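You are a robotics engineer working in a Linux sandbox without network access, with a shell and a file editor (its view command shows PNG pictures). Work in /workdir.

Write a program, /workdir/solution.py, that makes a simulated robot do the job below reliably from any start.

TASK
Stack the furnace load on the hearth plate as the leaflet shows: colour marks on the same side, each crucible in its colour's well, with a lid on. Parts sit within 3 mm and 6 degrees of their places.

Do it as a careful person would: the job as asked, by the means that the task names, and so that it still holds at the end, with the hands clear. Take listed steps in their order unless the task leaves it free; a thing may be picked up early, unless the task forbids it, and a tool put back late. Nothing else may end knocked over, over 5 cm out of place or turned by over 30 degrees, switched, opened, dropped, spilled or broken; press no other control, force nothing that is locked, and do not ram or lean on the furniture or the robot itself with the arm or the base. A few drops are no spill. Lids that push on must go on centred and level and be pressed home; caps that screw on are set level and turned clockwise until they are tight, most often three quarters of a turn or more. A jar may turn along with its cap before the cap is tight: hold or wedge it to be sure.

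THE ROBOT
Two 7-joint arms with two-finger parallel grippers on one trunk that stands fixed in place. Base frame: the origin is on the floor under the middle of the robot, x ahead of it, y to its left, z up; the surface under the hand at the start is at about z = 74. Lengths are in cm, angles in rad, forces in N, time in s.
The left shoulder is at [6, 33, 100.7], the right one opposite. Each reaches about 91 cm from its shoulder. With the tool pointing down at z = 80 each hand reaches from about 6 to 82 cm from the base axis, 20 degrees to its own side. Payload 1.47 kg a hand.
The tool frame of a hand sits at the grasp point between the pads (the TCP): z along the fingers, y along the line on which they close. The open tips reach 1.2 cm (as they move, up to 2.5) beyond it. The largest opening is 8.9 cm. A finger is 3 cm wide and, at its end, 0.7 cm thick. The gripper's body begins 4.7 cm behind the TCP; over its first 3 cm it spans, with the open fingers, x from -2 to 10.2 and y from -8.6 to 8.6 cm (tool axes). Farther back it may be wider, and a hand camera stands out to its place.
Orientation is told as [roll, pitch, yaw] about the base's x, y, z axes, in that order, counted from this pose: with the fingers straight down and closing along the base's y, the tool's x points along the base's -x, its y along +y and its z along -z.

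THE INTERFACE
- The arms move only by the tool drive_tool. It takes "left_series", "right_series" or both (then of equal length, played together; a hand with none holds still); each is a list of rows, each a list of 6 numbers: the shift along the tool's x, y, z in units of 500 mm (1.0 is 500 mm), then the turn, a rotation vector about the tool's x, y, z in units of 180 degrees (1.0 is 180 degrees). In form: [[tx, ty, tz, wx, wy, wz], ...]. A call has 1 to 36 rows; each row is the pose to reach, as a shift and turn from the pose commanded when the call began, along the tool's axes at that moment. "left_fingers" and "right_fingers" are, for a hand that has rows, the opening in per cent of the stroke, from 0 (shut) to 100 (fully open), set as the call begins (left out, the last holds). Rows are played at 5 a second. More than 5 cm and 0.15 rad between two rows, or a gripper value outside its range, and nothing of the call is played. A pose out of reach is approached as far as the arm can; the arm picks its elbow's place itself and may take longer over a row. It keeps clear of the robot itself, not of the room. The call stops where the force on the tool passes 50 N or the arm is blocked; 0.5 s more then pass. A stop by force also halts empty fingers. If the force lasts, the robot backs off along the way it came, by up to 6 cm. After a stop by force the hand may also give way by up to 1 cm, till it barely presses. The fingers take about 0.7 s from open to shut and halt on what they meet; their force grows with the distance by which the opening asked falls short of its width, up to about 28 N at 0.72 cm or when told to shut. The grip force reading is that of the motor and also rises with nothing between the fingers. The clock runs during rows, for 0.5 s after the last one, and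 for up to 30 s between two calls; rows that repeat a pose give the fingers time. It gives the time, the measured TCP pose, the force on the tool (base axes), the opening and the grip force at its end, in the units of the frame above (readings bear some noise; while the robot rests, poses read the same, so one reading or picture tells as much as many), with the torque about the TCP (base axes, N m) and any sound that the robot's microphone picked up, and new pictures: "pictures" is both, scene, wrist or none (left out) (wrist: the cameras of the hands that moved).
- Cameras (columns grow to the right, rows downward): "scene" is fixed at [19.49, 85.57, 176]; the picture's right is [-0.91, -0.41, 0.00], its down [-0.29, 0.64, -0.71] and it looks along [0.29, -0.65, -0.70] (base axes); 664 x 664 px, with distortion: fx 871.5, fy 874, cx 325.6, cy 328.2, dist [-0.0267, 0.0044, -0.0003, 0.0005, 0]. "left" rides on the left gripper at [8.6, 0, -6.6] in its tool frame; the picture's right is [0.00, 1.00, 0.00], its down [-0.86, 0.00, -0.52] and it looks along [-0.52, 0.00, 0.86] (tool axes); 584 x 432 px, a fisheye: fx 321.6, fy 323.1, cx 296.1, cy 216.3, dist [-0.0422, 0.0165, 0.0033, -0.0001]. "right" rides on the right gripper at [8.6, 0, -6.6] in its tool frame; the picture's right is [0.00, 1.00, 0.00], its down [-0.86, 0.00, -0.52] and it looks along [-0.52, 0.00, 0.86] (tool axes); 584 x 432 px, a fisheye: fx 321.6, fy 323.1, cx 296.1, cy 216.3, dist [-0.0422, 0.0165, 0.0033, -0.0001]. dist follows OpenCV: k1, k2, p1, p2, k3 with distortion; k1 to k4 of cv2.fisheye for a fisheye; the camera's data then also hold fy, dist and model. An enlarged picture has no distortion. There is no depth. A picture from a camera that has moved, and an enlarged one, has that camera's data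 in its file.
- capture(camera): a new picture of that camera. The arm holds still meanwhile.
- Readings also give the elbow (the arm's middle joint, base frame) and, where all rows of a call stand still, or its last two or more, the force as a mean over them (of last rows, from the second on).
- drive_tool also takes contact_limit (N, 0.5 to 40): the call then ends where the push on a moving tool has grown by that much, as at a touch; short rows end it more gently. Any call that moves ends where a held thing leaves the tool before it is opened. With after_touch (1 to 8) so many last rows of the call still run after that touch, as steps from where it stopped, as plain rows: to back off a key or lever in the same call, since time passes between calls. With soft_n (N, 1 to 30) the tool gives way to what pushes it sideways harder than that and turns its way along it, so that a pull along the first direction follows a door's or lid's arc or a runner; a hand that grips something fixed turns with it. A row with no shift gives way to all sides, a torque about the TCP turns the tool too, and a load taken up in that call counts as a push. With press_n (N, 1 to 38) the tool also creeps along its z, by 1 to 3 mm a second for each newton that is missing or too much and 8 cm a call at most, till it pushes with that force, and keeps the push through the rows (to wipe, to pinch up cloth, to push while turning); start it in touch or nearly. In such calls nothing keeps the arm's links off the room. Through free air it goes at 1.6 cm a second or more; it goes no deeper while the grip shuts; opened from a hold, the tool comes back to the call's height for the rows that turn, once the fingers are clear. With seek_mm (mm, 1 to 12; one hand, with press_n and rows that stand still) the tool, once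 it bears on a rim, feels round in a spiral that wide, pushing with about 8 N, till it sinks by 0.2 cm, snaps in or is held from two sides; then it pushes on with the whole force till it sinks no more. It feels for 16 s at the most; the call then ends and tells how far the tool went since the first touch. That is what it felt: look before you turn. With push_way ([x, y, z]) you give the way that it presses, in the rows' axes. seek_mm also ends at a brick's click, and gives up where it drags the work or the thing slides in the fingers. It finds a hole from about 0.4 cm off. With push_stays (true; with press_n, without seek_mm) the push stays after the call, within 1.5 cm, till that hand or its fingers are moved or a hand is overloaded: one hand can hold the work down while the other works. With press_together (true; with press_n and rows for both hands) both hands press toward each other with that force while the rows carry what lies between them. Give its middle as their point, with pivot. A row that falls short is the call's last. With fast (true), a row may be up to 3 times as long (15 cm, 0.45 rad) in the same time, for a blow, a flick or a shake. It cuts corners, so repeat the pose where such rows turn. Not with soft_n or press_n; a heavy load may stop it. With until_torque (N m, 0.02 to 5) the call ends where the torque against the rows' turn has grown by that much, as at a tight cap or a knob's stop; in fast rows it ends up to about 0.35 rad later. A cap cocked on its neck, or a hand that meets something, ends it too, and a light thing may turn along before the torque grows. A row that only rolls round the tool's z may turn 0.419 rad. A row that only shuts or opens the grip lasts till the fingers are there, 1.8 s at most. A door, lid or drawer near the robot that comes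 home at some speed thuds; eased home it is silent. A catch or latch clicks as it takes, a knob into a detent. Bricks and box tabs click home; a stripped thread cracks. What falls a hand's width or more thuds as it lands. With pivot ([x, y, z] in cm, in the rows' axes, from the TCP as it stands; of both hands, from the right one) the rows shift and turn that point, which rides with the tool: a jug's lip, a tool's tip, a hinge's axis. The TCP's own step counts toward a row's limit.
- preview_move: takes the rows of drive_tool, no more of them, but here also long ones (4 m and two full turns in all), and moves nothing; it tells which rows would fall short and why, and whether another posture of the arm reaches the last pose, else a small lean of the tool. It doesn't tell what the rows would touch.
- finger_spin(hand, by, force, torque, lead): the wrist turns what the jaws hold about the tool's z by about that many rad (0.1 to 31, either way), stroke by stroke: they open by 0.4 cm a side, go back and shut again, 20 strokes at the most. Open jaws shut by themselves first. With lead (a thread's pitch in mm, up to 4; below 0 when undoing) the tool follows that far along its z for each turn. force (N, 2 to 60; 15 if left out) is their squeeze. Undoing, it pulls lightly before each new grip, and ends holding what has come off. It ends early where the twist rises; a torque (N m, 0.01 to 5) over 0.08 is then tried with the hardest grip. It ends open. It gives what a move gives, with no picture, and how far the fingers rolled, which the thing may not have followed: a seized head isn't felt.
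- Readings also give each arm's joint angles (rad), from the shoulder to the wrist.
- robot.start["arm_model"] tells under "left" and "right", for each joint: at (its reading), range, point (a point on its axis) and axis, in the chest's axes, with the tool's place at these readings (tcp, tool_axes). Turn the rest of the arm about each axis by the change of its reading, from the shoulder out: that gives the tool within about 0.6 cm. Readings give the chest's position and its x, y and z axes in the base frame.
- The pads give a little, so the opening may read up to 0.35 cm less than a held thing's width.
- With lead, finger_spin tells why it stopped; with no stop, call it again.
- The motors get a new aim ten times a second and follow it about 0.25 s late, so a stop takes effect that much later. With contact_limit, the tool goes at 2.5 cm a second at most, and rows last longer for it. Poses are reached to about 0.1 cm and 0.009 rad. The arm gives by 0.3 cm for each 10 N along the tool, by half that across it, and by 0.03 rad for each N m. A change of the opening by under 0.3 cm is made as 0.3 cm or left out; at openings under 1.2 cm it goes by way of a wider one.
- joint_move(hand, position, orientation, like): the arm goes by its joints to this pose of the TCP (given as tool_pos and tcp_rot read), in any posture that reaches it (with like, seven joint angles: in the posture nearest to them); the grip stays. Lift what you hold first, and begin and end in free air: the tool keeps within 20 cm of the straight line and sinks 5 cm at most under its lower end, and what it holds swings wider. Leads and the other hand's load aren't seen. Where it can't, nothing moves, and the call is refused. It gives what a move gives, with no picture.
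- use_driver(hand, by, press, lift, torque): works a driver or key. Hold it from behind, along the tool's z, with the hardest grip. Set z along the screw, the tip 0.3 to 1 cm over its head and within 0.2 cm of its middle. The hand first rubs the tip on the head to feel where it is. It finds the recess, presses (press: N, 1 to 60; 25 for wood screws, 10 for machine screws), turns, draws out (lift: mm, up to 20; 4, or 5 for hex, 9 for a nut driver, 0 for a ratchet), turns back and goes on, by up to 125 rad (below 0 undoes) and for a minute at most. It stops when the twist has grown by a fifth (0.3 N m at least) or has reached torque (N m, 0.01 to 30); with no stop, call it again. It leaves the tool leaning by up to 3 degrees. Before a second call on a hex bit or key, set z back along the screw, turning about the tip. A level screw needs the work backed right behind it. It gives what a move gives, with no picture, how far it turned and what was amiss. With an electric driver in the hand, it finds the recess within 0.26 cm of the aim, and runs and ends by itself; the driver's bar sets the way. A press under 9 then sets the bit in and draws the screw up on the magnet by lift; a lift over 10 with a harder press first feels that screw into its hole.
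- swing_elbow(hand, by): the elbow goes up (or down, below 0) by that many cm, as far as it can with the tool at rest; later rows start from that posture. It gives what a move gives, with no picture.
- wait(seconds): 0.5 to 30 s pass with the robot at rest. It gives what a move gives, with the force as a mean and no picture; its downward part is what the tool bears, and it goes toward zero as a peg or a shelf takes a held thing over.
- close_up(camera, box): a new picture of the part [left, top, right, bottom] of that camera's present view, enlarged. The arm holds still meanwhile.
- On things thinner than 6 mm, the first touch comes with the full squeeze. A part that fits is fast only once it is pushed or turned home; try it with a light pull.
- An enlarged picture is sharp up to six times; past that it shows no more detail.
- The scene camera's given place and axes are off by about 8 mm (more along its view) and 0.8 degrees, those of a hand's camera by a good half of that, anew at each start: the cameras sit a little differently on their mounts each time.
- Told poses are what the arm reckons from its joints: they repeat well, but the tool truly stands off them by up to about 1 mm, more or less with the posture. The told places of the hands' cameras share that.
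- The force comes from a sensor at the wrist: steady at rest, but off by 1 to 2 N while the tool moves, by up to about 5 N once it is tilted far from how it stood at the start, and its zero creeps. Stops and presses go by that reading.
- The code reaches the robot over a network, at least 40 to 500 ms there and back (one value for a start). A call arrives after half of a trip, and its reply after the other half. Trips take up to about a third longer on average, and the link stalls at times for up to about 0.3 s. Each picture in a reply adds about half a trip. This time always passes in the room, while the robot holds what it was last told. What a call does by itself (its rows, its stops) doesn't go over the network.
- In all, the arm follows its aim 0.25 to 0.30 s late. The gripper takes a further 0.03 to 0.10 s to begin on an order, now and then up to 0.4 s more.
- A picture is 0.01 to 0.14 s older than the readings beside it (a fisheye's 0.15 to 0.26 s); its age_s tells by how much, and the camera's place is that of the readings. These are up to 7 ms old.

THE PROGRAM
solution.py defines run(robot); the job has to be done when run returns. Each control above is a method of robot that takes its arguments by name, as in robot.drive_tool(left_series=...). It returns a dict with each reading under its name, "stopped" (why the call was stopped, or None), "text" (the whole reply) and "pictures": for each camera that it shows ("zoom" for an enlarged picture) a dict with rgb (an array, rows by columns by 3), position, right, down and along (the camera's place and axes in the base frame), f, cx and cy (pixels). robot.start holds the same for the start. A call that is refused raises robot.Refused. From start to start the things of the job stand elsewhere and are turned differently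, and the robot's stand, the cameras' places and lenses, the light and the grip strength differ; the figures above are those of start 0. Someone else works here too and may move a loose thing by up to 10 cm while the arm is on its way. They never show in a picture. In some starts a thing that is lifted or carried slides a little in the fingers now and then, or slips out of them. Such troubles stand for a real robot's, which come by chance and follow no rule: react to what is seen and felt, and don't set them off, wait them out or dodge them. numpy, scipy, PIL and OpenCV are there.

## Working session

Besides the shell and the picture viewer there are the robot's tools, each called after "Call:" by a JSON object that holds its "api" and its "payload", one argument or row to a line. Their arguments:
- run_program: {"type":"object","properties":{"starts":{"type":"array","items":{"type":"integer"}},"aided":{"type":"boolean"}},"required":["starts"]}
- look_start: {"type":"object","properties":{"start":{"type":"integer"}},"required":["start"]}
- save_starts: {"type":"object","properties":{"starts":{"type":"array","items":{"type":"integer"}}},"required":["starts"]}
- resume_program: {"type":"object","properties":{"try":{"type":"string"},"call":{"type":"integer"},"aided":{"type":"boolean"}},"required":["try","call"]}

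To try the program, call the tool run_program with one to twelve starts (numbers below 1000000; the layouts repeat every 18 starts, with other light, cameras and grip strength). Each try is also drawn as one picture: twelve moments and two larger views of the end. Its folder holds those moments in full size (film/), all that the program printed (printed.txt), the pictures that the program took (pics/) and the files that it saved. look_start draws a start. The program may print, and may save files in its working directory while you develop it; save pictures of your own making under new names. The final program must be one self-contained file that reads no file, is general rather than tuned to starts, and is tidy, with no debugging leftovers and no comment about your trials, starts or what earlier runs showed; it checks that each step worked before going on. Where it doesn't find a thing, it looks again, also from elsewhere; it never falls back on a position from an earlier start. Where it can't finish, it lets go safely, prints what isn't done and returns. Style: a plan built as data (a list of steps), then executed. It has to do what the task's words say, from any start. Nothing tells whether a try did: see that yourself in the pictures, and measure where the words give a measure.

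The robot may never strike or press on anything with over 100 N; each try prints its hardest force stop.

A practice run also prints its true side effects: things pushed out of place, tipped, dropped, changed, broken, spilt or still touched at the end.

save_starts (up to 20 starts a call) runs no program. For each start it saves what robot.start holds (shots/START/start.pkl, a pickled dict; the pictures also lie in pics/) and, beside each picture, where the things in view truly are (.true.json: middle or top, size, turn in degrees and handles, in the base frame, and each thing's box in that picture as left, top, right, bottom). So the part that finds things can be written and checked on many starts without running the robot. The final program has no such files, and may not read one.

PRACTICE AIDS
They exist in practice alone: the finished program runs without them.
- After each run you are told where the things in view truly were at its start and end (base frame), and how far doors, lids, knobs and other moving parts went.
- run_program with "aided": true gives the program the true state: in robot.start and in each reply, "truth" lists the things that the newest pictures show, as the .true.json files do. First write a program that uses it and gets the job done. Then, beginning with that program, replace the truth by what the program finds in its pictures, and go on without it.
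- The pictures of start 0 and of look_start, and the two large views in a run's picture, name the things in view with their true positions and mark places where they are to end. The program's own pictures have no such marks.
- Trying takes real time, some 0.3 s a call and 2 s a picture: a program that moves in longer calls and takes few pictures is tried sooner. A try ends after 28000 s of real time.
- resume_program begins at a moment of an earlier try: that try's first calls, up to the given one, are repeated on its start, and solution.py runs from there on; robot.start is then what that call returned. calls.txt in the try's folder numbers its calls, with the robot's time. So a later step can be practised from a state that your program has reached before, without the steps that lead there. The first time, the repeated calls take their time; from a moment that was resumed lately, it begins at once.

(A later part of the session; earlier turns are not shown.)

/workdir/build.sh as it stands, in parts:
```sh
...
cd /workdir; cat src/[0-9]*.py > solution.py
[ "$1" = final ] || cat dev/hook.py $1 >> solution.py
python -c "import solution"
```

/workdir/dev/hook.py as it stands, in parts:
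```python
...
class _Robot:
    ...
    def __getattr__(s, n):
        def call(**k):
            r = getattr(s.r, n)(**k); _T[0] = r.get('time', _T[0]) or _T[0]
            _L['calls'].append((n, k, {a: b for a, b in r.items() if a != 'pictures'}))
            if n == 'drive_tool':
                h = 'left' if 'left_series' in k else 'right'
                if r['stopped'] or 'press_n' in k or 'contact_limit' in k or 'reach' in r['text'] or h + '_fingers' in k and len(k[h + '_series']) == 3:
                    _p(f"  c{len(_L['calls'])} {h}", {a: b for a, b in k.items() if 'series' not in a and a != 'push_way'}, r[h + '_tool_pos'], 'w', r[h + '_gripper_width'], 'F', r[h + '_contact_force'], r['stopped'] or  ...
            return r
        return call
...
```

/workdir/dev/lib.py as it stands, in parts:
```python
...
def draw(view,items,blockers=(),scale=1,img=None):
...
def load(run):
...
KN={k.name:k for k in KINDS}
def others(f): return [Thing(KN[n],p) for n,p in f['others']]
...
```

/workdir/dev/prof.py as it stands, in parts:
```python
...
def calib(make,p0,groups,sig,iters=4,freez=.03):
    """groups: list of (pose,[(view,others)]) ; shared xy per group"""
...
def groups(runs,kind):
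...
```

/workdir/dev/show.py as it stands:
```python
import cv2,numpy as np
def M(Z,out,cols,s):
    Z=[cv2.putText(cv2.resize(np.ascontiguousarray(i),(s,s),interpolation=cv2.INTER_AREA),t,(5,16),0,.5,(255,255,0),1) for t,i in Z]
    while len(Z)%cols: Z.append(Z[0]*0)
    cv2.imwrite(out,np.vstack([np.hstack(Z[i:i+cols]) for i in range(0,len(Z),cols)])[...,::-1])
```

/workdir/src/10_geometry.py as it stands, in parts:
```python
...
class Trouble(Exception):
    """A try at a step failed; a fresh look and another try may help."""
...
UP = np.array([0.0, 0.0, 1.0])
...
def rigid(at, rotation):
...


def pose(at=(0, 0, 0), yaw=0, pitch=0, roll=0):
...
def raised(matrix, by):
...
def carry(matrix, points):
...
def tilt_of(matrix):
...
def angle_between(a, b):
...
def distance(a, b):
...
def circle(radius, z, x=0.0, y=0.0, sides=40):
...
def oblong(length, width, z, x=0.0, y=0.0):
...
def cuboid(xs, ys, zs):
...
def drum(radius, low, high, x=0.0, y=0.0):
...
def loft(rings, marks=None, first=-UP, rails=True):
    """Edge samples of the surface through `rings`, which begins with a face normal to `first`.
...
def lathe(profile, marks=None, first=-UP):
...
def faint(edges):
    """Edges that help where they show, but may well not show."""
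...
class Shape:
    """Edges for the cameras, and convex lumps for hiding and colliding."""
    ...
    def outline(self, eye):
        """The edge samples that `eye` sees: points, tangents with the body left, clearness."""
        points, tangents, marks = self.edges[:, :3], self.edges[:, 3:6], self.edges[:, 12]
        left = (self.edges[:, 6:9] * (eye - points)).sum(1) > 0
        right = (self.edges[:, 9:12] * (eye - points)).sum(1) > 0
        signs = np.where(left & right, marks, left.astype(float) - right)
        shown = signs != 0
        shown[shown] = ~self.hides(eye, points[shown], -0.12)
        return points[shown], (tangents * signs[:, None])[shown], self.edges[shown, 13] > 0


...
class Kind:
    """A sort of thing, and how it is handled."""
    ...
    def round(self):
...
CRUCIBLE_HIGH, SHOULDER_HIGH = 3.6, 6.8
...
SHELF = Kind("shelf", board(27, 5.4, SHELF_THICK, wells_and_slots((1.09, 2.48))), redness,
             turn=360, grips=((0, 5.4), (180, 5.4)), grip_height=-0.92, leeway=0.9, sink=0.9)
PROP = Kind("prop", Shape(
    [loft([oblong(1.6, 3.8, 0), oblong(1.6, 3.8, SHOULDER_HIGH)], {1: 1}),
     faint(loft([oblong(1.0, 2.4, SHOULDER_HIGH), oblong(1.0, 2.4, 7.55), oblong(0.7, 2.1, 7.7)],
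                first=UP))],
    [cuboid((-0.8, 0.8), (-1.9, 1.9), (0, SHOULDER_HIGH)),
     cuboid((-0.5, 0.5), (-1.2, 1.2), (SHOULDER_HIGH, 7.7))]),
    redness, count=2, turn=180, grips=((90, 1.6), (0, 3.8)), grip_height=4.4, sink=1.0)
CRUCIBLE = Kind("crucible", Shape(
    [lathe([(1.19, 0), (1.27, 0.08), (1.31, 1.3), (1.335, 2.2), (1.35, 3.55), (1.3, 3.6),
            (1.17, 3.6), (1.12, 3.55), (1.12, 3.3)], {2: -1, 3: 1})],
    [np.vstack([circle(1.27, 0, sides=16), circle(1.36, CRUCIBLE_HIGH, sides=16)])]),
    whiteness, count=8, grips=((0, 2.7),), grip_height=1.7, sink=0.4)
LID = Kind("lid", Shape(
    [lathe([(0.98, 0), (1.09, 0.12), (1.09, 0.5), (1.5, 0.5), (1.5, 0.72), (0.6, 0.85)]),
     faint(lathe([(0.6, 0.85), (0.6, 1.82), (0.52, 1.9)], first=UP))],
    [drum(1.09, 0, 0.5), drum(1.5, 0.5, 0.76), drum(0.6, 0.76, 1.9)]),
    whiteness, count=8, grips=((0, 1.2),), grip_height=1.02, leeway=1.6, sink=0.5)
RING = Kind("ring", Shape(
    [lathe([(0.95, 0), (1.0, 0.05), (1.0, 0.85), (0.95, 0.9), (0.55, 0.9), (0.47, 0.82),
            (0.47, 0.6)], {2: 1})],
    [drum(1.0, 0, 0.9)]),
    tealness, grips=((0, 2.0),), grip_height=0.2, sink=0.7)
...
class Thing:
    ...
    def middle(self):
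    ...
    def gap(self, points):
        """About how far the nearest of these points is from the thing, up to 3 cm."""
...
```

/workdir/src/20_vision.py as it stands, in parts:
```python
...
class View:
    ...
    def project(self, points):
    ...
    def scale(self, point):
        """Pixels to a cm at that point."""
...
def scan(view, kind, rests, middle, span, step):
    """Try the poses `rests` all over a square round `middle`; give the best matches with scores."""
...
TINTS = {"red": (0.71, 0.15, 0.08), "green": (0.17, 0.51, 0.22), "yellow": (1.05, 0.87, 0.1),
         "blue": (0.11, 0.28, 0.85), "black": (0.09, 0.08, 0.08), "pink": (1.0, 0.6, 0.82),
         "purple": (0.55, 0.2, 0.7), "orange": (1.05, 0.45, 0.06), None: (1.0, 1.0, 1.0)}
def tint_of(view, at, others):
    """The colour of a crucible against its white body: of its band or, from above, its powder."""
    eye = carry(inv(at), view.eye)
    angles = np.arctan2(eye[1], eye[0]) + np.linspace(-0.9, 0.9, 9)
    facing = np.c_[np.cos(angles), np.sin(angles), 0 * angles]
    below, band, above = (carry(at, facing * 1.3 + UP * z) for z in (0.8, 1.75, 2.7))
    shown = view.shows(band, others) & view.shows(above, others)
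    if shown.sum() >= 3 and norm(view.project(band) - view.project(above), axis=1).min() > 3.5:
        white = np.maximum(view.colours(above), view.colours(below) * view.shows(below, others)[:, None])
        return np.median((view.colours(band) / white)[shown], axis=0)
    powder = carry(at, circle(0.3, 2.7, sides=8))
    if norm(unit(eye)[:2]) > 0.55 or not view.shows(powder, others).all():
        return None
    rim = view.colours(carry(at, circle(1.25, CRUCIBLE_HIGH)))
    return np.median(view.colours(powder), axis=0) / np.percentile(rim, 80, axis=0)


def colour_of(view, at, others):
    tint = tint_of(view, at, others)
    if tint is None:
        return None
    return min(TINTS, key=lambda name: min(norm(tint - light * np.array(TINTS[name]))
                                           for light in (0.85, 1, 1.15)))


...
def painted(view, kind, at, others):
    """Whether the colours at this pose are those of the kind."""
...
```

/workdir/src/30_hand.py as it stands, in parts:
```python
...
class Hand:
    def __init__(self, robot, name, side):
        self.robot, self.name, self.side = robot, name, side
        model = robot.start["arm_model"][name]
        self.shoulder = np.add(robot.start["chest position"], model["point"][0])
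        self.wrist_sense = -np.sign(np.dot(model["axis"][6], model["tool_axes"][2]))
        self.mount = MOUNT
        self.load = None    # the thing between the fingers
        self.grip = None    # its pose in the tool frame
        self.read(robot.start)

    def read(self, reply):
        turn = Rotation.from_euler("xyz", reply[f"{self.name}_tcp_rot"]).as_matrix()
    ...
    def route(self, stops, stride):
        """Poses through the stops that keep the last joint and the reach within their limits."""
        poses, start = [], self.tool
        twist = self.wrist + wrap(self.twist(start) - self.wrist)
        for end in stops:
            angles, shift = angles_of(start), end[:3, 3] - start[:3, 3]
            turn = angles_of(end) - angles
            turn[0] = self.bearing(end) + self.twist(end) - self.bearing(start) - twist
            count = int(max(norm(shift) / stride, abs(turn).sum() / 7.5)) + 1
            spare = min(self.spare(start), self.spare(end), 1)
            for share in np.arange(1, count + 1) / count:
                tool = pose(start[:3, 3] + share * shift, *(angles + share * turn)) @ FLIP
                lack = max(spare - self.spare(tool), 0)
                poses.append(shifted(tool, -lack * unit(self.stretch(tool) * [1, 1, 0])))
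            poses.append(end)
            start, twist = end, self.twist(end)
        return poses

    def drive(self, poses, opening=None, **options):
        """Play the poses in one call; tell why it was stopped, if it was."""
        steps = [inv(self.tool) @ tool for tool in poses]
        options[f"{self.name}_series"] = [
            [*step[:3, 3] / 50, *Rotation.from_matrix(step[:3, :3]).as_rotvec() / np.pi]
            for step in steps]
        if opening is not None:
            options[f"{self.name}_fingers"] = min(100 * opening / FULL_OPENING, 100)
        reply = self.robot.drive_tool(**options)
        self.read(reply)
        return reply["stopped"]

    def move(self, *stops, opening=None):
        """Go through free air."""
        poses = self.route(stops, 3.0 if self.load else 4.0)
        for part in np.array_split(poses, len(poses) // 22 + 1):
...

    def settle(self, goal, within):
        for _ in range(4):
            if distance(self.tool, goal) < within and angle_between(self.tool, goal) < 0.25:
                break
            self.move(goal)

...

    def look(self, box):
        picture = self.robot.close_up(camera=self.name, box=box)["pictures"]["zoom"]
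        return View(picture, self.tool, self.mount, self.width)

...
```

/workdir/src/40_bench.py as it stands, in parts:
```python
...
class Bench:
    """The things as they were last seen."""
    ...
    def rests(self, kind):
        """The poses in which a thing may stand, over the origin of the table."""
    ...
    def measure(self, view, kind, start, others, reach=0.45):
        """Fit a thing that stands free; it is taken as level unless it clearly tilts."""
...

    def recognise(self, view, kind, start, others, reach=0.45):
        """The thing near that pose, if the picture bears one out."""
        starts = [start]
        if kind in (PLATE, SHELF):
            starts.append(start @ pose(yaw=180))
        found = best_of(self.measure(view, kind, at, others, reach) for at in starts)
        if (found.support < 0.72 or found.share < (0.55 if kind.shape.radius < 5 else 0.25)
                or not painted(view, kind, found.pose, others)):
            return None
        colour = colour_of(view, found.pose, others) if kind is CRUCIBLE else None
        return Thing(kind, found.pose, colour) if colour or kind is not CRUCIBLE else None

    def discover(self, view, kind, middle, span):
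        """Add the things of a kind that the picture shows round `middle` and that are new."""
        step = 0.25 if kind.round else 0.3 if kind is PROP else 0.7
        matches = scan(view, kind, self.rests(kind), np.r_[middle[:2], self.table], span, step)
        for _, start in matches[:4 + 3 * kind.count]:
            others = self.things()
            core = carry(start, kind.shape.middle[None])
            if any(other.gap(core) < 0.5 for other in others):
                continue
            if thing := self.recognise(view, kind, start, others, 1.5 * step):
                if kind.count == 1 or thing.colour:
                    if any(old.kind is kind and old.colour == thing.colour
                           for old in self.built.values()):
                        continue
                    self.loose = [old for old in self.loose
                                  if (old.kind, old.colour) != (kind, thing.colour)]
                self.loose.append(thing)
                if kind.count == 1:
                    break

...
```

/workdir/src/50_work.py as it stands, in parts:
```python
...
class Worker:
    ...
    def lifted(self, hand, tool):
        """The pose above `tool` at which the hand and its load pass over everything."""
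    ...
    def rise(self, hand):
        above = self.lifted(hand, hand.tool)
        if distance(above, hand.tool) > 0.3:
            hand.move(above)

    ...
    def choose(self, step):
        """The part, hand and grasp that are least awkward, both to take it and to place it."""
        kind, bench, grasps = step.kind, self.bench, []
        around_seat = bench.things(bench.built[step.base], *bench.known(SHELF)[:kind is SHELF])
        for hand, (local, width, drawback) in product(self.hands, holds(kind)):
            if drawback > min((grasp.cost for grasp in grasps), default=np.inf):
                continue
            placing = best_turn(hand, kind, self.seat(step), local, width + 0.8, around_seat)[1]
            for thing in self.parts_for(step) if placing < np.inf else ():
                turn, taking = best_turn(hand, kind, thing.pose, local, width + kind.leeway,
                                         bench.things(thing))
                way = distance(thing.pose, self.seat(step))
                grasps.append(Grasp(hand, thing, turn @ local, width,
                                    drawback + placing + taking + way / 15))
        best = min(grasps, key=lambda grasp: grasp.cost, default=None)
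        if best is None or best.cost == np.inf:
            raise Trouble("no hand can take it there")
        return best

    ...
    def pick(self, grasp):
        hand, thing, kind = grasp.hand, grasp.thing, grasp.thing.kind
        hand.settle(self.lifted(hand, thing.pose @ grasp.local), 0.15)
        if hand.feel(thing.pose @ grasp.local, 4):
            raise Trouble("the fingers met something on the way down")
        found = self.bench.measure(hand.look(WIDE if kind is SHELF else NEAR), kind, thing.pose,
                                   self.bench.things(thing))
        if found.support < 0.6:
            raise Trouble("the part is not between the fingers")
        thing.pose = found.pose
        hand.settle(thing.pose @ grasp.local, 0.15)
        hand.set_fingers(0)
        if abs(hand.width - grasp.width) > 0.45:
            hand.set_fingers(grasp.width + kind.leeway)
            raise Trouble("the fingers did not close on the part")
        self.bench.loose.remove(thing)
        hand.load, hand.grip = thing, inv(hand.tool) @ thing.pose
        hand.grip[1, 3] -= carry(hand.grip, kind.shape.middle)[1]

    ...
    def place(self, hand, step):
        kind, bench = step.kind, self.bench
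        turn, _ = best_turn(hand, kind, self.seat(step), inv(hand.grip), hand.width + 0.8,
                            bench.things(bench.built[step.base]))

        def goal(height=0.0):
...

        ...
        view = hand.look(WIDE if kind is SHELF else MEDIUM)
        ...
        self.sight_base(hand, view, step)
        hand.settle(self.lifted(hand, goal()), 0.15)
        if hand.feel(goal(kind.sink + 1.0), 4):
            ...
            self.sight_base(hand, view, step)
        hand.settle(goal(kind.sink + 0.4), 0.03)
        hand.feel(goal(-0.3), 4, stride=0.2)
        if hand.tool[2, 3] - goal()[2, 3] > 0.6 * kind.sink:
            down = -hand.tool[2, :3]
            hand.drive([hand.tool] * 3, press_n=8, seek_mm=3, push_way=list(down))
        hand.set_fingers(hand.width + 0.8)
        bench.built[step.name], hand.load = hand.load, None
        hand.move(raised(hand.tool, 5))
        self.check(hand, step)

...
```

```bash
cd /workdir/dev; cat > t12.py <<'E'
from lib import *
L=load('009_start0');Z=[]
for i in(58,59):
  for p in([65,17.9,74.6],[64.75,17.95,74.6]):
    v=L['view'](i);k=4;u=v.project(np.array([64.9,17.9,75.4]));r=int(2.2*v.scale(np.array(p)))
    im=draw(v,[(LID.shape,pose(p))],scale=k);x,y=(u*k).astype(int)
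    Z.append((f'{i} {p}',im[y-r*k:y+r*k,x-r*k:x+r*k]))
M(Z,'../v/m.png',4,400)
E
python t12.py; grep -h "refresh" ../runs/009_start*/out.txt | cut -c1-200 | tail -n +5
```

```text
 166.9   v20 refresh gone lid(57.9,-37.4,t0) new lid(57.4,-37.3,t0) lid(60.6,-27.9,t7) lid(62.3,-23.7,t0)
 211.1   v25 refresh gone new lid(49.9,49.3,t7)
 317.8   v37 refresh gone green(58.8,30.8,t0) lid(53.1,27.9,t0) new green(66.6,34.4,t0) lid(52.9,27.9,t5)
 374.6   v43 refresh gone lid(60.6,-27.9,t7) new
 411.4   v48 refresh gone lid(62.3,-23.7,t0) new
  85.5   v11 refresh gone new shelf(71.3,2.0,t0) leaflet(84.6,2.0,t60) blue(57.7,-19.7,t0) black(58.6,23.0,t0) lid(63.9,-19.3,t0) lid(70.1,-18.7,t0) lid(70.7,-25.2,t0) lid(64.9,23.1,t0) lid(71.1,23.1,
  99.7   v12 refresh gone new prop(63.2,35.0,t0) red(69.4,35.1,t0) pink(59.1,29.3,t0) green(52.8,26.3,t7) lid(68.0,27.4,t0) lid(53.8,34.9,t14) ring(64.8,42.0,t0)
 110.7   v13 refresh gone new prop(70.8,-31.3,t0) yellow(65.1,-31.8,t0) orange(64.5,-25.4,t0) purple(58.3,-26.0,t0) lid(58.8,-32.4,t0)
 122.4   v14 refresh gone green(52.8,26.3,t7) new green(53.4,26.3,t0)
 166.1   v19 refresh gone new lid(60.3,-22.9,t9)
 218.2   v24 refresh gone new lid(62.0,55.1,t5)
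 319.3   v34 refresh gone lid(56.8,21.0,t10) new
 414.7   v44 refresh gone lid(60.3,-22.9,t9) new
```

View /workdir/v/m.png

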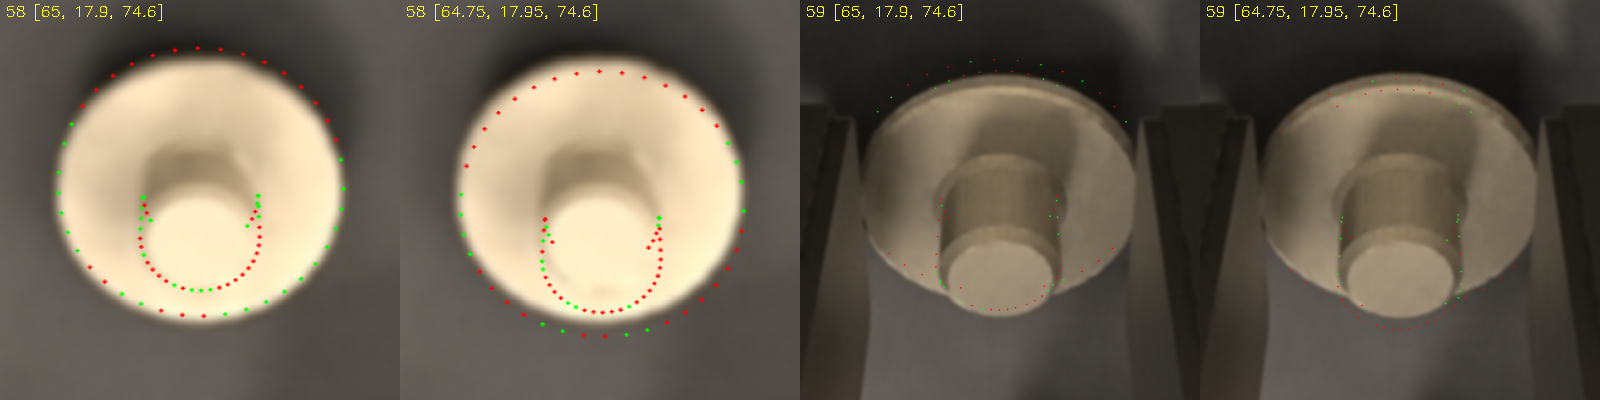

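```bash
cd /workdir/dev; cat > t13.py <<'E'
from prof import *
runs=['009_start0','009_start2']
G=groups(runs,'lid')
for g,xy in zip(G,[(64.95,17.92),(64.72,-24.83),(64.95,22.92),(71.15,22.95)]):g[0][:2,3]=xy
mk=lambda p:Shape([lathe([(0.98,0),(1.09,.12),(1.09,p[1]),(p[0],p[1]),(p[0],p[2]),(.6,p[2]+.1)]),lathe([(p[3],.99),(p[3],p[4]),(p[5],p[6])],first=UP)],[drum(1.09,0,.5),drum(1.45,.65,.8),drum(.6,.76,1.9)])
p,P=calib(mk,[1.48,.65,.82,.6,1.76,.5,1.9],G,[.1,.1,.1,.05,.1,.05,.05],6)
Z=[];sh=mk(p)
for (g,vs),at in list(zip(G,P))[::2]:
  for v,_ in vs:
    k=4;u=v.project(at[:3,3]+[0,0,.8]);r=int(2.2*v.scale(at[:3,3]))
    im=draw(v,[(sh,at)],scale=k);x,y=(u*k).astype(int)
    Z.append(('',im[y-r*k:y+r*k,x-r*k:x+r*k]))
M(Z,'../v/m.png',4,400)
mk=lambda p:Shape([lathe([(p[0]-.05,0),(p[0],.05),(p[0],p[1]-.05),(p[0]-.05,p[1]),(p[2]+.08,p[1]),(p[2],p[1]-.08),(p[2],.55)],{2:1})],[drum(1,0,.9)])
calib(mk,[1,.9,.47],groups(runs,'ring'),[.05]*3,6)
mk=lambda p:Shape([loft([oblong(p[0],p[1],0),oblong(p[0],p[1],p[2])],{1:1}),loft([oblong(p[3],p[4],6.8),oblong(p[3],p[4],p[5]),oblong(p[6],p[7],p[8])],first=UP)],[cuboid((-0.8,0.8),(-1.9,1.9),(0,6.8)),cuboid((-0.5,0.5),(-1.2,1.2),(6.8,7.7))])
calib(mk,[1.6,3.8,6.8,1,2.4,7.55,.7,2.1,7.7],groups(runs,'prop'),[.05]*9,6)
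E
sed -i 's/import\(.*\)$/import\1/' t13.py; python t13.py
```

```text
[1.483 0.661 0.867 0.607 1.814 0.547 1.921] 0.22574863373663306
[[64.95, 17.9, 74.6], [64.73, -24.78, 74.6], [64.94, 22.92, 74.59], [71.14, 22.89, 74.6]]Traceback (most recent call last):
  File "/workdir/dev/t13.py", line 15, in <module>
    calib(mk,[1,.9,.47],groups(runs,'ring'),[.05]*3,6)
    ~~~~~^^^^^^^^^^^^^^^^^^^^^^^^^^^^^^^^^^^^^^^^^^^^^
  File "/workdir/dev/prof.py", line 7, in calib
    D=[(make(p+1e-3*np.eye(len(p))[k]).edges[:,:3]-sh.edges[:,:3])/1e-3 for k in range(len(p))]
        ~~~~~~~~~~~~~~~~~~~~~~~~~~~~~~~~~~~~~~~~~~^~~~~~~~~~~~~~~
ValueError: operands could not be broadcast together with shapes (440,3) (400,3) 
```

View /workdir/v/m.png

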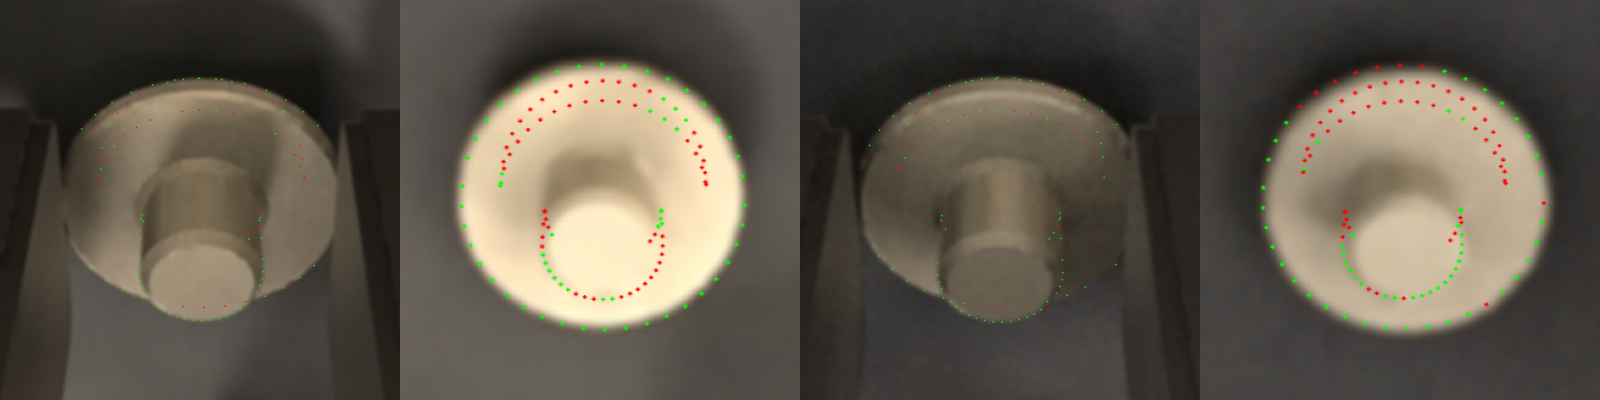

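```bash
cd /workdir; python - <<'E'
p='src/10_geometry.py';s=open(p).read()
s=s.replace("points[shown], -0.12)","points[shown], -0.08)")
i=s.index('CRUCIBLE = Kind');j=s.index('RING = Kind')
s=s[:i]+'''CRUCIBLE = Kind("crucible", Shape(
    [lathe([(1.19, 0), (1.25, 0.08), (1.295, 1.3), (1.34, 2.19), (1.375, 3.56), (1.325, 3.61),
            (1.2, 3.61), (1.15, 3.56), (1.15, 3.3)], {2: -1, 3: 1})],
    [np.vstack([circle(1.26, 0, sides=16), circle(1.38, CRUCIBLE_HIGH, sides=16)])]),
    whiteness, count=8, grips=((0, 2.7),), grip_height=1.7, sink=0.5)
LID = Kind("lid", Shape(
    [lathe([(0.98, 0), (1.09, 0.12), (1.09, 0.66), (1.485, 0.66), (1.485, 0.87), (0.6, 0.97)]),
     faint(lathe([(0.605, 0.97), (0.605, 1.81), (0.545, 1.92)], first=UP))],
    [drum(1.09, 0, 0.62), drum(1.5, 0.62, 0.92), drum(0.6, 0.92, 1.9)]),
    whiteness, count=8, grips=((0, 1.2),), grip_height=1.1, leeway=1.7, sink=0.62)
'''+s[j:]
s=s.replace("grip_height=4.4, sink=1.0)","grip_height=4.4, sink=0.8)")
open(p,'w').write(s)
E
cd dev; sed -i 's/(p\[2\],.55)/(p[2],.62)/; s/^p,P=calib.*//; s/^Z=\[\];sh.*/G=P=Z=[]/; s/^M(Z.*//' t13.py; python t13.py
cat > t14.py <<'E'
from lib import *
import collections
S=collections.defaultdict(list)
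for run in sys.argv[1:]:
    L=load(run)
    for i,m in enumerate(L['views']):
        F=[f for f in L['fits'] if f['view']==i and 'refresh' in f['who']]
        if not F or i<14 or i>50:continue
        v=L['view'](i)
        known=max((others(f) for f in F),key=len)+[Thing(KN[f['kind']],f['pose']) for f in F if 'discover' not in f['who'] and f['support']>.7]
        mid=np.r_[v.tool[:2,3],74.2];b=Bench();b.table=74.2
        for kind in(CRUCIBLE,LID,RING,PROP):
            step=.25 if kind.round else .3
            for sc,p in scan(v,kind,b.rests(kind),mid,14,step)[:4+3*kind.count]:
                same=[t for t in known if t.kind is kind and distance(t.pose,p)<1]
                oth=[t for t in known if t not in same]
                if not same and any(o.gap(carry(p,kind.shape.middle[None]))<.5 for o in oth):continue
                f=b.measure(v,kind,p,oth,1.5*step)
                if f.share>.55 and f.support>.6:
                    S[kind.name,bool(same)].append((round(float(sc),2),round(float(f.support),2),round(float(f.share),2),bool(painted(v,kind,f.pose,oth)) and (kind is not CRUCIBLE or colour_of(v,f.pose,oth)),run[-1]+'/'+str(i),tuple(p[:2,3].round().astype(int).tolist())))
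for k,l in sorted(S.items()):
    l.sort(key=lambda x:x[1]+x[0],reverse=not k[1]);print(k,len(l));print('  ',l[:8]);print('   unpainted' if k[1] else '   painted',[x for x in l if bool(x[3])!=k[1]][:5])
E
python t14.py 009_start0 009_start2
```

```text
('crucible', True) 45
   [(0.39, 0.84, 0.88, 'green', '2/14', (54, 26)), (0.46, 0.91, 1.0, 'green', '0/35', (66, 25)), (0.61, 0.84, 1.0, 'orange', '2/44', (65, -25)), (0.52, 0.95, 1.0, 'green', '0/38', (67, 34)), (0.59, 0.9, 1.0, 'green', '2/34', (53, 26)), (0.54, 0.96, 1.0, 'black', '0/38', (66, 25)), (0.54, 0.97, 0.59, 'purple', '2/39', (58, -26)), (0.58, 0.94, 1.0, 'pink', '0/15', (59, 18))]
   unpainted []
('lid', False) 18
   [(0.57, 0.75, 0.56, False, '0/15', (58, 34)), (0.67, 0.62, 1.0, True, '0/25', (58, 47)), (0.58, 0.62, 0.74, False, '2/29', (57, 25)), (0.44, 0.74, 0.56, False, '2/19', (60, -31)), (0.47, 0.68, 0.79, True, '0/43', (61, -39)), (0.42, 0.7, 0.69, True, '0/48', (57, -23)), (0.45, 0.64, 1.0, False, '0/14', (57, 12)), (0.45, 0.63, 0.55, False, '0/38', (54, 24))]
   painted [(0.67, 0.62, 1.0, True, '0/25', (58, 47)), (0.47, 0.68, 0.79, True, '0/43', (61, -39)), (0.42, 0.7, 0.69, True, '0/48', (57, -23)), (0.45, 0.6, 0.88, True, '2/49', (57, 27)), (0.39, 0.62, 0.93, True, '0/38', (52, 49))]
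('lid', True) 45
   [(0.36, 0.73, 0.74, True, '0/25', (50, 49)), (0.42, 0.7, 0.72, True, '0/20', (60, -28)), (0.41, 0.77, 0.72, False, '0/20', (63, -24)), (0.61, 0.61, 0.72, True, '2/24', (62, 55)), (0.74, 0.82, 0.62, True, '0/43', (65, -25)), (0.63, 0.94, 0.6, True, '0/48', (70, -32)), (0.85, 0.79, 0.74, True, '2/19', (70, -19)), (0.96, 0.69, 1.0, True, '0/37', (53, 28))]
   unpainted [(0.41, 0.77, 0.72, False, '0/20', (63, -24))]
('prop', False) 1
   [(0.53, 0.66, 1.0, True, '2/49', (72, 21))]
   painted [(0.53, 0.66, 1.0, True, '2/49', (72, 21))]
('prop', True) 4
   [(0.63, 0.94, 1.0, True, '0/15', (70, 31)), (0.85, 0.73, 1.0, True, '2/19', (71, -31)), (0.71, 0.92, 1.0, True, '2/14', (63, 35)), (0.8, 0.91, 1.0, True, '0/20', (69, -38))]
   unpainted []
('ring', True) 4
   [(0.82, 0.99, 0.9, True, '0/15', (65, 37)), (0.87, 0.98, 1.0, True, '2/14', (65, 42)), (0.92, 0.94, 1.0, True, '0/25', (65, 37)), (0.95, 0.92, 1.0, True, '2/24', (65, 42))]
   unpainted []Traceback (most recent call last):
  File "/workdir/dev/t13.py", line 15, in <module>
    calib(mk,[1,.9,.47],groups(runs,'ring'),[.05]*3,6)
    ~~~~~^^^^^^^^^^^^^^^^^^^^^^^^^^^^^^^^^^^^^^^^^^^^^
  File "/workdir/dev/prof.py", line 7, in calib
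    D=[(make(p+1e-3*np.eye(len(p))[k]).edges[:,:3]-sh.edges[:,:3])/1e-3 for k in range(len(p))]
        ~~~~~~~~~~~~~~~~~~~~~~~~~~~~~~~~~~~~~~~~~~^~~~~~~~~~~~~~~
ValueError: operands could not be broadcast together with shapes (440,3) (400,3) 
```

```bash
cd /workdir/dev; cat >> lib.py <<'E'
def closeup(v,shape,at,oth=(),r=None,k=3):
    c=carry(at,shape.middle);r=int((r or shape.radius*1.25)*v.scale(c))
    im=cv2.copyMakeBorder(draw(v,[(shape,at)],oth,scale=k),*[r*k]*4,0);x,y=(v.project(c)*k).astype(int).clip(0,584*k)
    return im[y:y+2*r*k,x:x+2*r*k]
E
cat > t15.py <<'E'
from lib import *
Z=[]
for run,i,kind,xy in(('0',35,CRUCIBLE,(65.8,25.3)),('0',37,LID,(53.2,27.9)),('2',19,LID,(70.1,-18.8)),('0',43,LID,(64.7,-24.8)),('2',19,PROP,(70.8,-31.3))):
    L=load('009_start'+run);v=L['view'](i);b=Bench();b.table=74.2
    sc,p=scan(v,kind,b.rests(kind),np.r_[xy,74.2],1.5,.25)[0]
    f=b.measure(v,kind,p,[],.4);print(f.pose[:3,3],tilt_of(f.pose),f.support,tint_of(v,f.pose,[]),v.scale(p[:3,3]))
    Z.append((str(i),closeup(v,kind.shape,f.pose)))
M(Z,'../v/m.png',5,330)
E
python t15.py
```

```text
[65.803 25.38  74.677] 6.95917178473184e-05 0.905982905982906 [0.262 0.236 0.219] 22.934864726647497
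[53.215 27.835 74.253] 1.277811388052082e-05 0.691358024691358 [0.971 0.907 0.907] 14.450334586796265
[ 70.013 -18.371  74.383] 3.805762466786515e-05 0.7884615384615384 [0.826 0.813 0.785] 20.34321230652582
[ 64.619 -24.635  74.506] 1.569643750643458e-05 0.8269230769230769 [0.709 0.695 0.669] 19.783376381370243
[ 70.909 -31.217  74.646] 7.558669818921379e-05 0.7295081967213115 [0.944 0.932 0.934] 20.01179249732924
```

View /workdir/v/m.png

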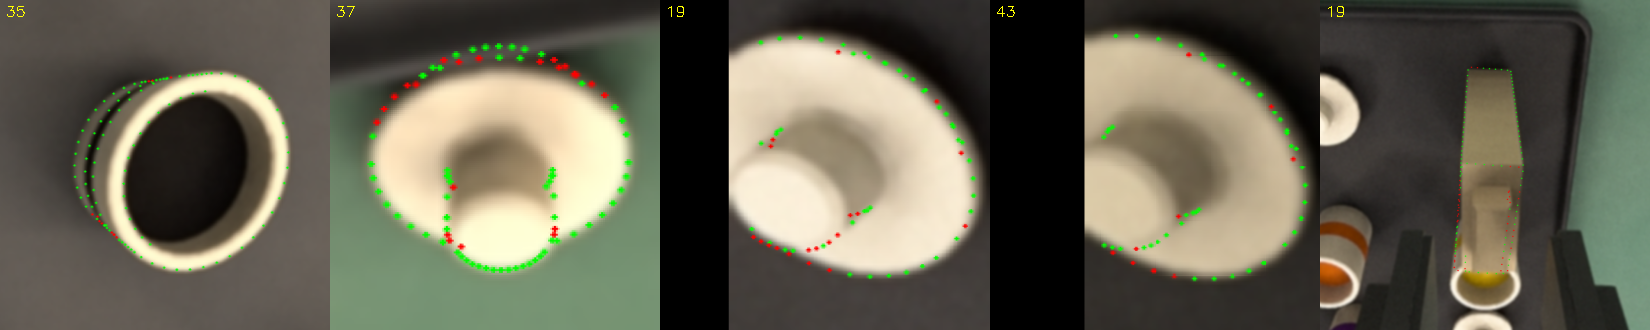

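```bash
cd /workdir; python - <<'E'
p='src/10_geometry.py';s=open(p).read()
s=s.replace('''    [lathe([(0.98, 0), (1.09, 0.12), (1.09, 0.66), (1.485, 0.66), (1.485, 0.87), (0.6, 0.97)]),
''','''    [faint(lathe([(0.98, 0), (1.09, 0.12), (1.09, 0.66)])),
     lathe([(1.485, 0.66), (1.485, 0.87), (0.6, 0.97)]),
''')
open(p,'w').write(s)
p='src/20_vision.py';s=open(p).read()
s=s.replace("axis=1).min() > 3.5:","axis=1).mean() > 5.5:")
s=s.replace('''    return min(TINTS, key=lambda name: min(norm(tint - light * np.array(TINTS[name]))
                                           for light in (0.85, 1, 1.15)))''','''    return min(TINTS, key=lambda name: min(norm(tint - light * np.add(TINTS[name], haze))
                                           for light in (0.85, 1, 1.1) for haze in (0, 0.08)))''')
open(p,'w').write(s)
p='src/30_hand.py';s=open(p).read()
s=s.replace('''        self.read(robot.start)
''','''        self.read(robot.start)
        self.aim = self.tool    # the pose last commanded, which the tool misses by a little
''')
s=s.replace("poses, start = [], self.tool","poses, start = [], self.aim")
s=s.replace("steps = [inv(self.tool) @ tool for tool in poses]","steps = [inv(self.aim) @ tool for tool in poses]")
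s=s.replace('''        self.read(reply)
        return reply["stopped"]''','''        self.read(reply)
        miss = inv(poses[-1]) @ self.tool
        turn = Rotation.from_matrix(miss[:3, :3]).as_rotvec()
        trust = 0.25 if norm(miss[:3, 3]) < 0.2 and norm(turn) < 0.014 else 1
        self.aim = poses[-1] @ rigid(trust * miss[:3, 3], Rotation.from_rotvec(trust * turn).as_matrix())
        return reply["stopped"]''')
i=s.index('    def settle');j=s.index('    def look')
s=s[:i]+'''    def adjust(self, goal, within=0.1):
        if distance(self.tool, goal) > within or angle_between(self.tool, goal) > 1:
            self.move(goal)

    def set_fingers(self, opening):
        self.drive([self.aim] * 3, opening)

'''+s[j:]
open(p,'w').write(s)

p='src/40_bench.py';s=open(p).read()
s=s.replace('''    def recognise(self, view, kind, start, others, reach=0.45):''','''    def recognise(self, view, kind, start, others, reach=0.45, doubt=0.65):''')
s=s.replace("found.support < 0.72 or","found.support < doubt or")
s=s.replace("for _, start in matches[:4","for score, start in matches[:4")
s=s.replace('''            if thing := self.recognise(view, kind, start, others, 1.5 * step):''','''            doubt = 0.75 if kind is CRUCIBLE else max(1.4 - score, 0.7)
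            if doubt < 1 and (thing := self.recognise(view, kind, start, others, 1.5 * step, doubt)):''')
open(p,'w').write(s)

p='src/50_work.py';s=open(p).read()
s=s.replace("hand.settle(self.lifted(hand, thing.pose @ grasp.local), 0.15)","hand.adjust(self.lifted(hand, thing.pose @ grasp.local), 0.3)")
s=s.replace("hand.settle(thing.pose @ grasp.local, 0.15)","hand.adjust(thing.pose @ grasp.local)")
s=s.replace("hand.settle(self.lifted(hand, goal()), 0.15)","hand.adjust(self.lifted(hand, goal()), 0.3)")
s=s.replace("hand.settle(goal(kind.sink + 0.4), 0.03)","hand.move(goal(kind.sink + 0.4))")
s=s.replace("hand.drive([hand.tool] * 3, press_n","hand.drive([hand.aim] * 3, press_n")
s=s.replace("        if hand.tool[2, 3] - goal()[2, 3] > 0.6 * kind.sink:","        print('   short', step.name, (hand.tool - goal())[:3, 3], file=_F)\n        if hand.tool[2, 3] - goal()[2, 3] > 0.6 * kind.sink:")
s=s.replace("hand.move(raised(hand.tool, 5))","hand.move(raised(hand.aim, 5))")
s=s.replace("self.lifted(hand, hand.tool)","self.lifted(hand, hand.aim)").replace("distance(above, hand.tool) > 0.3","distance(above, hand.aim) > 0.3")
s=s.replace("if found.support < 0.6:\n            raise Trouble(f\"the {step.base}","if found.support < 0.45:\n            raise Trouble(f\"the {step.base}")
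s=s.replace(", *bench.known(SHELF)[:kind is SHELF])",")")
open(p,'w').write(s)
p='dev/hook.py';s=open(p).read()
s=s.replace("""r['stopped'] or '', ' '.join(l for l in r['text'].split('\\n') if not l.startswith(('time', 'left_', 'right_', 'chest')))[:300])""","""'TOUCH' if 'changed by as much' in (r['stopped'] or '') else r['stopped'] or '', ' '.join(l for l in r['text'].split('\\n') if not l.startswith(('time', 'left_', 'right_', 'chest', 'stopped')) and 'joints allow' not in l)[:300])""")
open(p,'w').write(s)
E
./build.sh
```

```text
(no output)
```

Call:
{"api": "run_program", "payload": {
  "starts": [0,2,3,12],
  "aided": true
}}

```text
start 0: the program ran to its end; ended at 758 s after 380 calls; force stops 0; side effects: none; picture: runs/010_start0/film.png
truly, at the start (base frame, cm): hearth plate middle [55.9, -3.4, 75.5], turned -93.0 degrees; kiln shelf middle [71.3, -2.2, 75.1], turned -91.0 degrees; kiln prop middle [70.8, 30.7, 78.4], turned -90.0 degrees; kiln prop middle [69.9, -37.8, 78.4], turned -93.0 degrees; firing ring middle [65.0, 36.9, 75.0], turned -90.0 degrees; red powder crucible middle [70.4, 17.6, 76.4], turned -87.0 degrees; crucible lid middle [53.2, 27.9, 75.1], turned 105.0 degrees; green powder crucible middle [58.8, 30.7, 76.4], turned -90.0 degrees; crucible lid middle [65.0, 17.9, 75.5], turned -90.0 degrees; yellow powder crucible middle [64.1, -37.6, 76.4], turned -93.0 degrees; crucible lid middle [53.8, 14.2, 75.3], turned -89.0 degrees; blue powder crucible middle [58.5, -24.5, 76.4], turned -93.0 degrees; crucible lid middle [72.1, 24.3, 75.5], turned 126.0 degrees; black powder crucible middle [65.8, 25.3, 76.4], turned 25.0 degrees; crucible lid middle [57.9, -37.3, 75.5], turned -93.0 degrees; pink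 powder crucible middle [59.3, 18.3, 76.4], turned 156.0 degrees
truly, at the end (base frame, cm): hearth plate middle [55.9, -3.4, 75.5], turned -93.0 degrees; kiln shelf middle [56.0, -3.3, 82.7], turned -93.0 degrees; kiln prop middle [56.7, 8.2, 79.2], turned -93.0 degrees; kiln prop middle [55.3, -14.9, 79.2], turned -93.0 degrees; firing ring middle [52.4, -3.1, 76.6], turned -122.0 degrees; red powder crucible middle [56.4, 3.8, 77.5], turned -150.0 degrees; crucible lid middle [56.5, 3.8, 86.7], turned 87.0 degrees; green powder crucible middle [56.1, -1.0, 77.5], turned 141.0 degrees; crucible lid middle [56.2, -1.1, 79.6], turned -93.0 degrees; yellow powder crucible middle [55.8, -5.7, 77.5], turned 27.0 degrees; crucible lid middle [56.4, 3.8, 79.6], turned -107.0 degrees; blue powder crucible middle [55.6, -10.5, 77.5], turned -35.0 degrees; crucible lid middle [56.3, -0.9, 86.7], turned 108.0 degrees; black powder crucible middle [56.5, 3.8, 84.6], turned 7.0 degrees; crucible lid middle [55.7, -10.4, 86.7], turned -95.0 degrees; pink powder crucible middle [56.2, -0.9, 84.6], turned 93.0 degrees

start 2: the program ran to its end; ended at 896 s after 397 calls; force stops 0; side effects: none; picture: runs/010_start2/film.png
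truly, at the start (base frame, cm): hearth plate middle [59.3, 3.8, 75.5], turned -88.0 degrees; kiln shelf middle [71.5, 2.0, 75.1], turned -90.0 degrees; kiln prop middle [63.4, 35.0, 78.4], turned -126.0 degrees; kiln prop middle [70.8, -31.3, 78.4], turned -85.0 degrees; firing ring middle [65.0, 41.9, 75.0], turned -90.0 degrees; red powder crucible middle [69.6, 35.1, 76.4], turned -4.0 degrees; crucible lid middle [53.8, 34.9, 75.3], turned -108.0 degrees; green powder crucible middle [53.4, 26.4, 76.0], turned 123.0 degrees; crucible lid middle [65.0, 22.9, 75.5], turned -90.0 degrees; yellow powder crucible middle [65.1, -31.8, 76.4], turned -85.0 degrees; crucible lid middle [68.1, 27.4, 75.5], turned -88.0 degrees; blue powder crucible middle [57.8, -19.6, 76.4], turned -85.0 degrees; crucible lid middle [71.2, 22.9, 75.5], turned -90.0 degrees; black powder crucible middle [58.8, 22.9, 76.4], turned -90.0 degrees; crucible lid middle [58.9, -32.4, 75.5], turned -85.0 degrees; pink powder crucible middle [59.3, 29.3, 76.4], turned 149.0 degrees
truly, at the end (base frame, cm): hearth plate middle [59.5, 3.8, 75.5], turned -88.0 degrees; kiln shelf middle [59.4, 3.8, 82.7], turned -88.0 degrees; kiln prop middle [59.1, 15.4, 79.2], turned -88.0 degrees; kiln prop middle [59.8, -7.7, 79.2], turned -88.0 degrees; firing ring middle [55.9, 3.8, 76.6], turned -137.0 degrees; red powder crucible middle [59.3, 11.0, 77.5], turned -95.0 degrees; crucible lid middle [59.4, 6.1, 86.7], turned -120.0 degrees; green powder crucible middle [59.4, 6.3, 77.5], turned 126.0 degrees; crucible lid middle [59.4, 11.0, 79.6], turned -88.0 degrees; yellow powder crucible middle [59.6, 1.5, 77.5], turned -20.0 degrees; crucible lid middle [59.2, 11.0, 86.7], turned -116.0 degrees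; blue powder crucible middle [59.8, -3.3, 77.5], turned -9.0 degrees; crucible lid middle [59.4, 6.3, 79.6], turned -73.0 degrees; black powder crucible middle [59.2, 11.0, 84.6], turned -58.0 degrees; crucible lid middle [59.7, -3.4, 86.7], turned -67.0 degrees; pink powder crucible middle [59.3, 6.1, 84.6], turned 93.0 degrees
Trouble: the part is not between the fingers

start 3: the program ran to its end; ended at 742 s after 390 calls; force stops 0; side effects: none; picture: runs/010_start3/film.png
truly, at the start (base frame, cm): hearth plate middle [56.5, -2.0, 75.5], turned 71.0 degrees; kiln shelf middle [71.5, -3.0, 75.1], turned -90.0 degrees; kiln prop middle [70.8, 30.7, 78.4], turned -90.0 degrees; kiln prop middle [68.7, -35.8, 78.4], turned -90.0 degrees; firing ring middle [65.0, 36.9, 75.0], turned -90.0 degrees; red powder crucible middle [57.9, 17.9, 76.4], turned -161.0 degrees; crucible lid middle [58.8, 24.3, 75.5], turned -90.0 degrees; green powder crucible middle [58.8, 30.7, 76.4], turned -90.0 degrees; crucible lid middle [53.2, 23.7, 75.1], turned 23.0 degrees; yellow powder crucible middle [62.9, -35.8, 76.4], turned -90.0 degrees; crucible lid middle [71.2, 24.3, 75.5], turned -90.0 degrees; blue powder crucible middle [56.7, -23.0, 76.4], turned -90.0 degrees; crucible lid middle [71.2, 17.9, 75.5], turned -90.0 degrees; black powder crucible middle [64.7, 16.3, 76.4], turned -114.0 degrees; crucible lid middle [56.7, -35.8, 75.5], turned -90.0 degrees; pink powder crucible middle [65.0, 30.7, 76.4], turned -90.0 degrees
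truly, at the end (base frame, cm): hearth plate middle [56.5, -2.0, 75.5], turned 71.0 degrees; kiln shelf middle [56.5, -2.0, 82.7], turned 72.0 degrees; kiln prop middle [60.2, 9.0, 79.2], turned -108.0 degrees; kiln prop middle [52.8, -12.9, 79.2], turned -108.0 degrees; firing ring middle [59.9, -3.1, 76.6], turned -77.0 degrees; red powder crucible middle [54.3, -8.8, 77.5], turned -90.0 degrees; crucible lid middle [58.9, 4.8, 79.6], turned -93.0 degrees; green powder crucible middle [55.8, -4.2, 77.5], turned -50.0 degrees; crucible lid middle [55.9, -4.3, 86.7], turned 2.0 degrees; yellow powder crucible middle [57.3, 0.3, 77.5], turned 14.0 degrees; crucible lid middle [57.3, 0.3, 86.7], turned -124.0 degrees; blue powder crucible middle [58.8, 4.8, 77.5], turned -34.0 degrees; crucible lid middle [57.4, 0.2, 79.6], turned -79.0 degrees; black powder crucible middle [54.3, -8.9, 84.6], turned 169.0 degrees; crucible lid middle [58.8, 5.0, 86.7], turned -46.0 degrees; pink powder crucible middle [55.8, -4.3, 84.6], turned -168.0 degrees
Trouble: the part is not between the fingers
Trouble: the fingers met something on the way down
Trouble: the fingers met something on the way down

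start 12: the program ran to its end; ended at 177 s after 64 calls; force stops 0; side effects: none; picture: runs/010_start12/film.png
truly, at the start (base frame, cm): hearth plate middle [63.8, -1.8, 75.5], turned -88.0 degrees; kiln shelf middle [76.5, -3.0, 75.1], turned -90.0 degrees; kiln prop middle [76.1, 24.1, 78.4], turned -163.0 degrees; kiln prop middle [75.5, -37.2, 78.4], turned -94.0 degrees; firing ring middle [70.0, 36.9, 75.0], turned -90.0 degrees; red powder crucible middle [58.6, 30.6, 76.0], turned 157.0 degrees; crucible lid middle [68.8, 24.8, 75.5], turned 55.0 degrees; green powder crucible middle [77.6, 31.3, 76.4], turned -116.0 degrees; crucible lid middle [70.0, 17.9, 75.5], turned -90.0 degrees; yellow powder crucible middle [69.7, -36.9, 76.4], turned -94.0 degrees; crucible lid middle [65.3, 19.0, 75.5], turned 80.0 degrees; blue powder crucible middle [64.3, -23.7, 76.4], turned -94.0 degrees; crucible lid middle [76.0, 16.1, 75.6], turned -94.0 degrees; black powder crucible middle [58.4, 22.3, 76.0], turned -129.0 degrees; crucible lid middle [63.5, -36.4, 75.5], turned -94.0 degrees; pink powder crucible middle [68.2, 30.6, 76.4], turned -107.0 degrees
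truly, at the end (base frame, cm): hearth plate middle [63.8, -1.8, 75.5], turned -88.0 degrees; kiln shelf middle [76.5, -3.0, 75.1], turned -90.0 degrees; kiln prop middle [76.1, 24.1, 78.4], turned -163.0 degrees; kiln prop middle [75.5, -37.2, 78.4], turned -94.0 degrees; firing ring middle [70.0, 36.9, 75.0], turned -90.0 degrees; red powder crucible middle [58.6, 30.6, 76.0], turned 157.0 degrees; crucible lid middle [68.8, 24.8, 75.5], turned 55.0 degrees; green powder crucible middle [77.6, 31.3, 76.4], turned -116.0 degrees; crucible lid middle [70.0, 17.9, 75.5], turned -90.0 degrees; yellow powder crucible middle [69.7, -36.9, 76.4], turned -94.0 degrees; crucible lid middle [65.3, 19.0, 75.5], turned 80.0 degrees; blue powder crucible middle [64.3, -23.7, 76.4], turned -94.0 degrees; crucible lid middle [76.0, 16.1, 75.6], turned -94.0 degrees; black powder crucible middle [58.4, 22.3, 76.0], turned -129.0 degrees; crucible lid middle [63.5, -36.4, 75.5], turned -94.0 degrees; pink powder crucible middle [68.2, 30.6, 76.4], turned -107.0 degrees
ref(s, view, *a, **k)
                         ~~~~^^^^^^^^^^^^^^^^^^
  File "solution.py", line 779, in refresh
    self.discover(view, kind, middle, span)
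    ~~~~~~~~~~~~~^^^^^^^^^^^^^^^^^^^^^^^^^^
  File "solution.py", line 748, in discover
    matches = scan(view, kind, self.rests(kind), np.r_[middle[:2], self.table], span, step)
  File "solution.py", line 479, in scan
    slopes = cv2.remap(field, pixels.astype(np.float32), None, cv2.INTER_LINEAR)
cv2.error: OpenCV(4.12.0) /io/opencv/modules/imgproc/src/imgwarp.cpp:1703: error: (-215:Assertion failed) !_map1.empty() in function 'remap'
```

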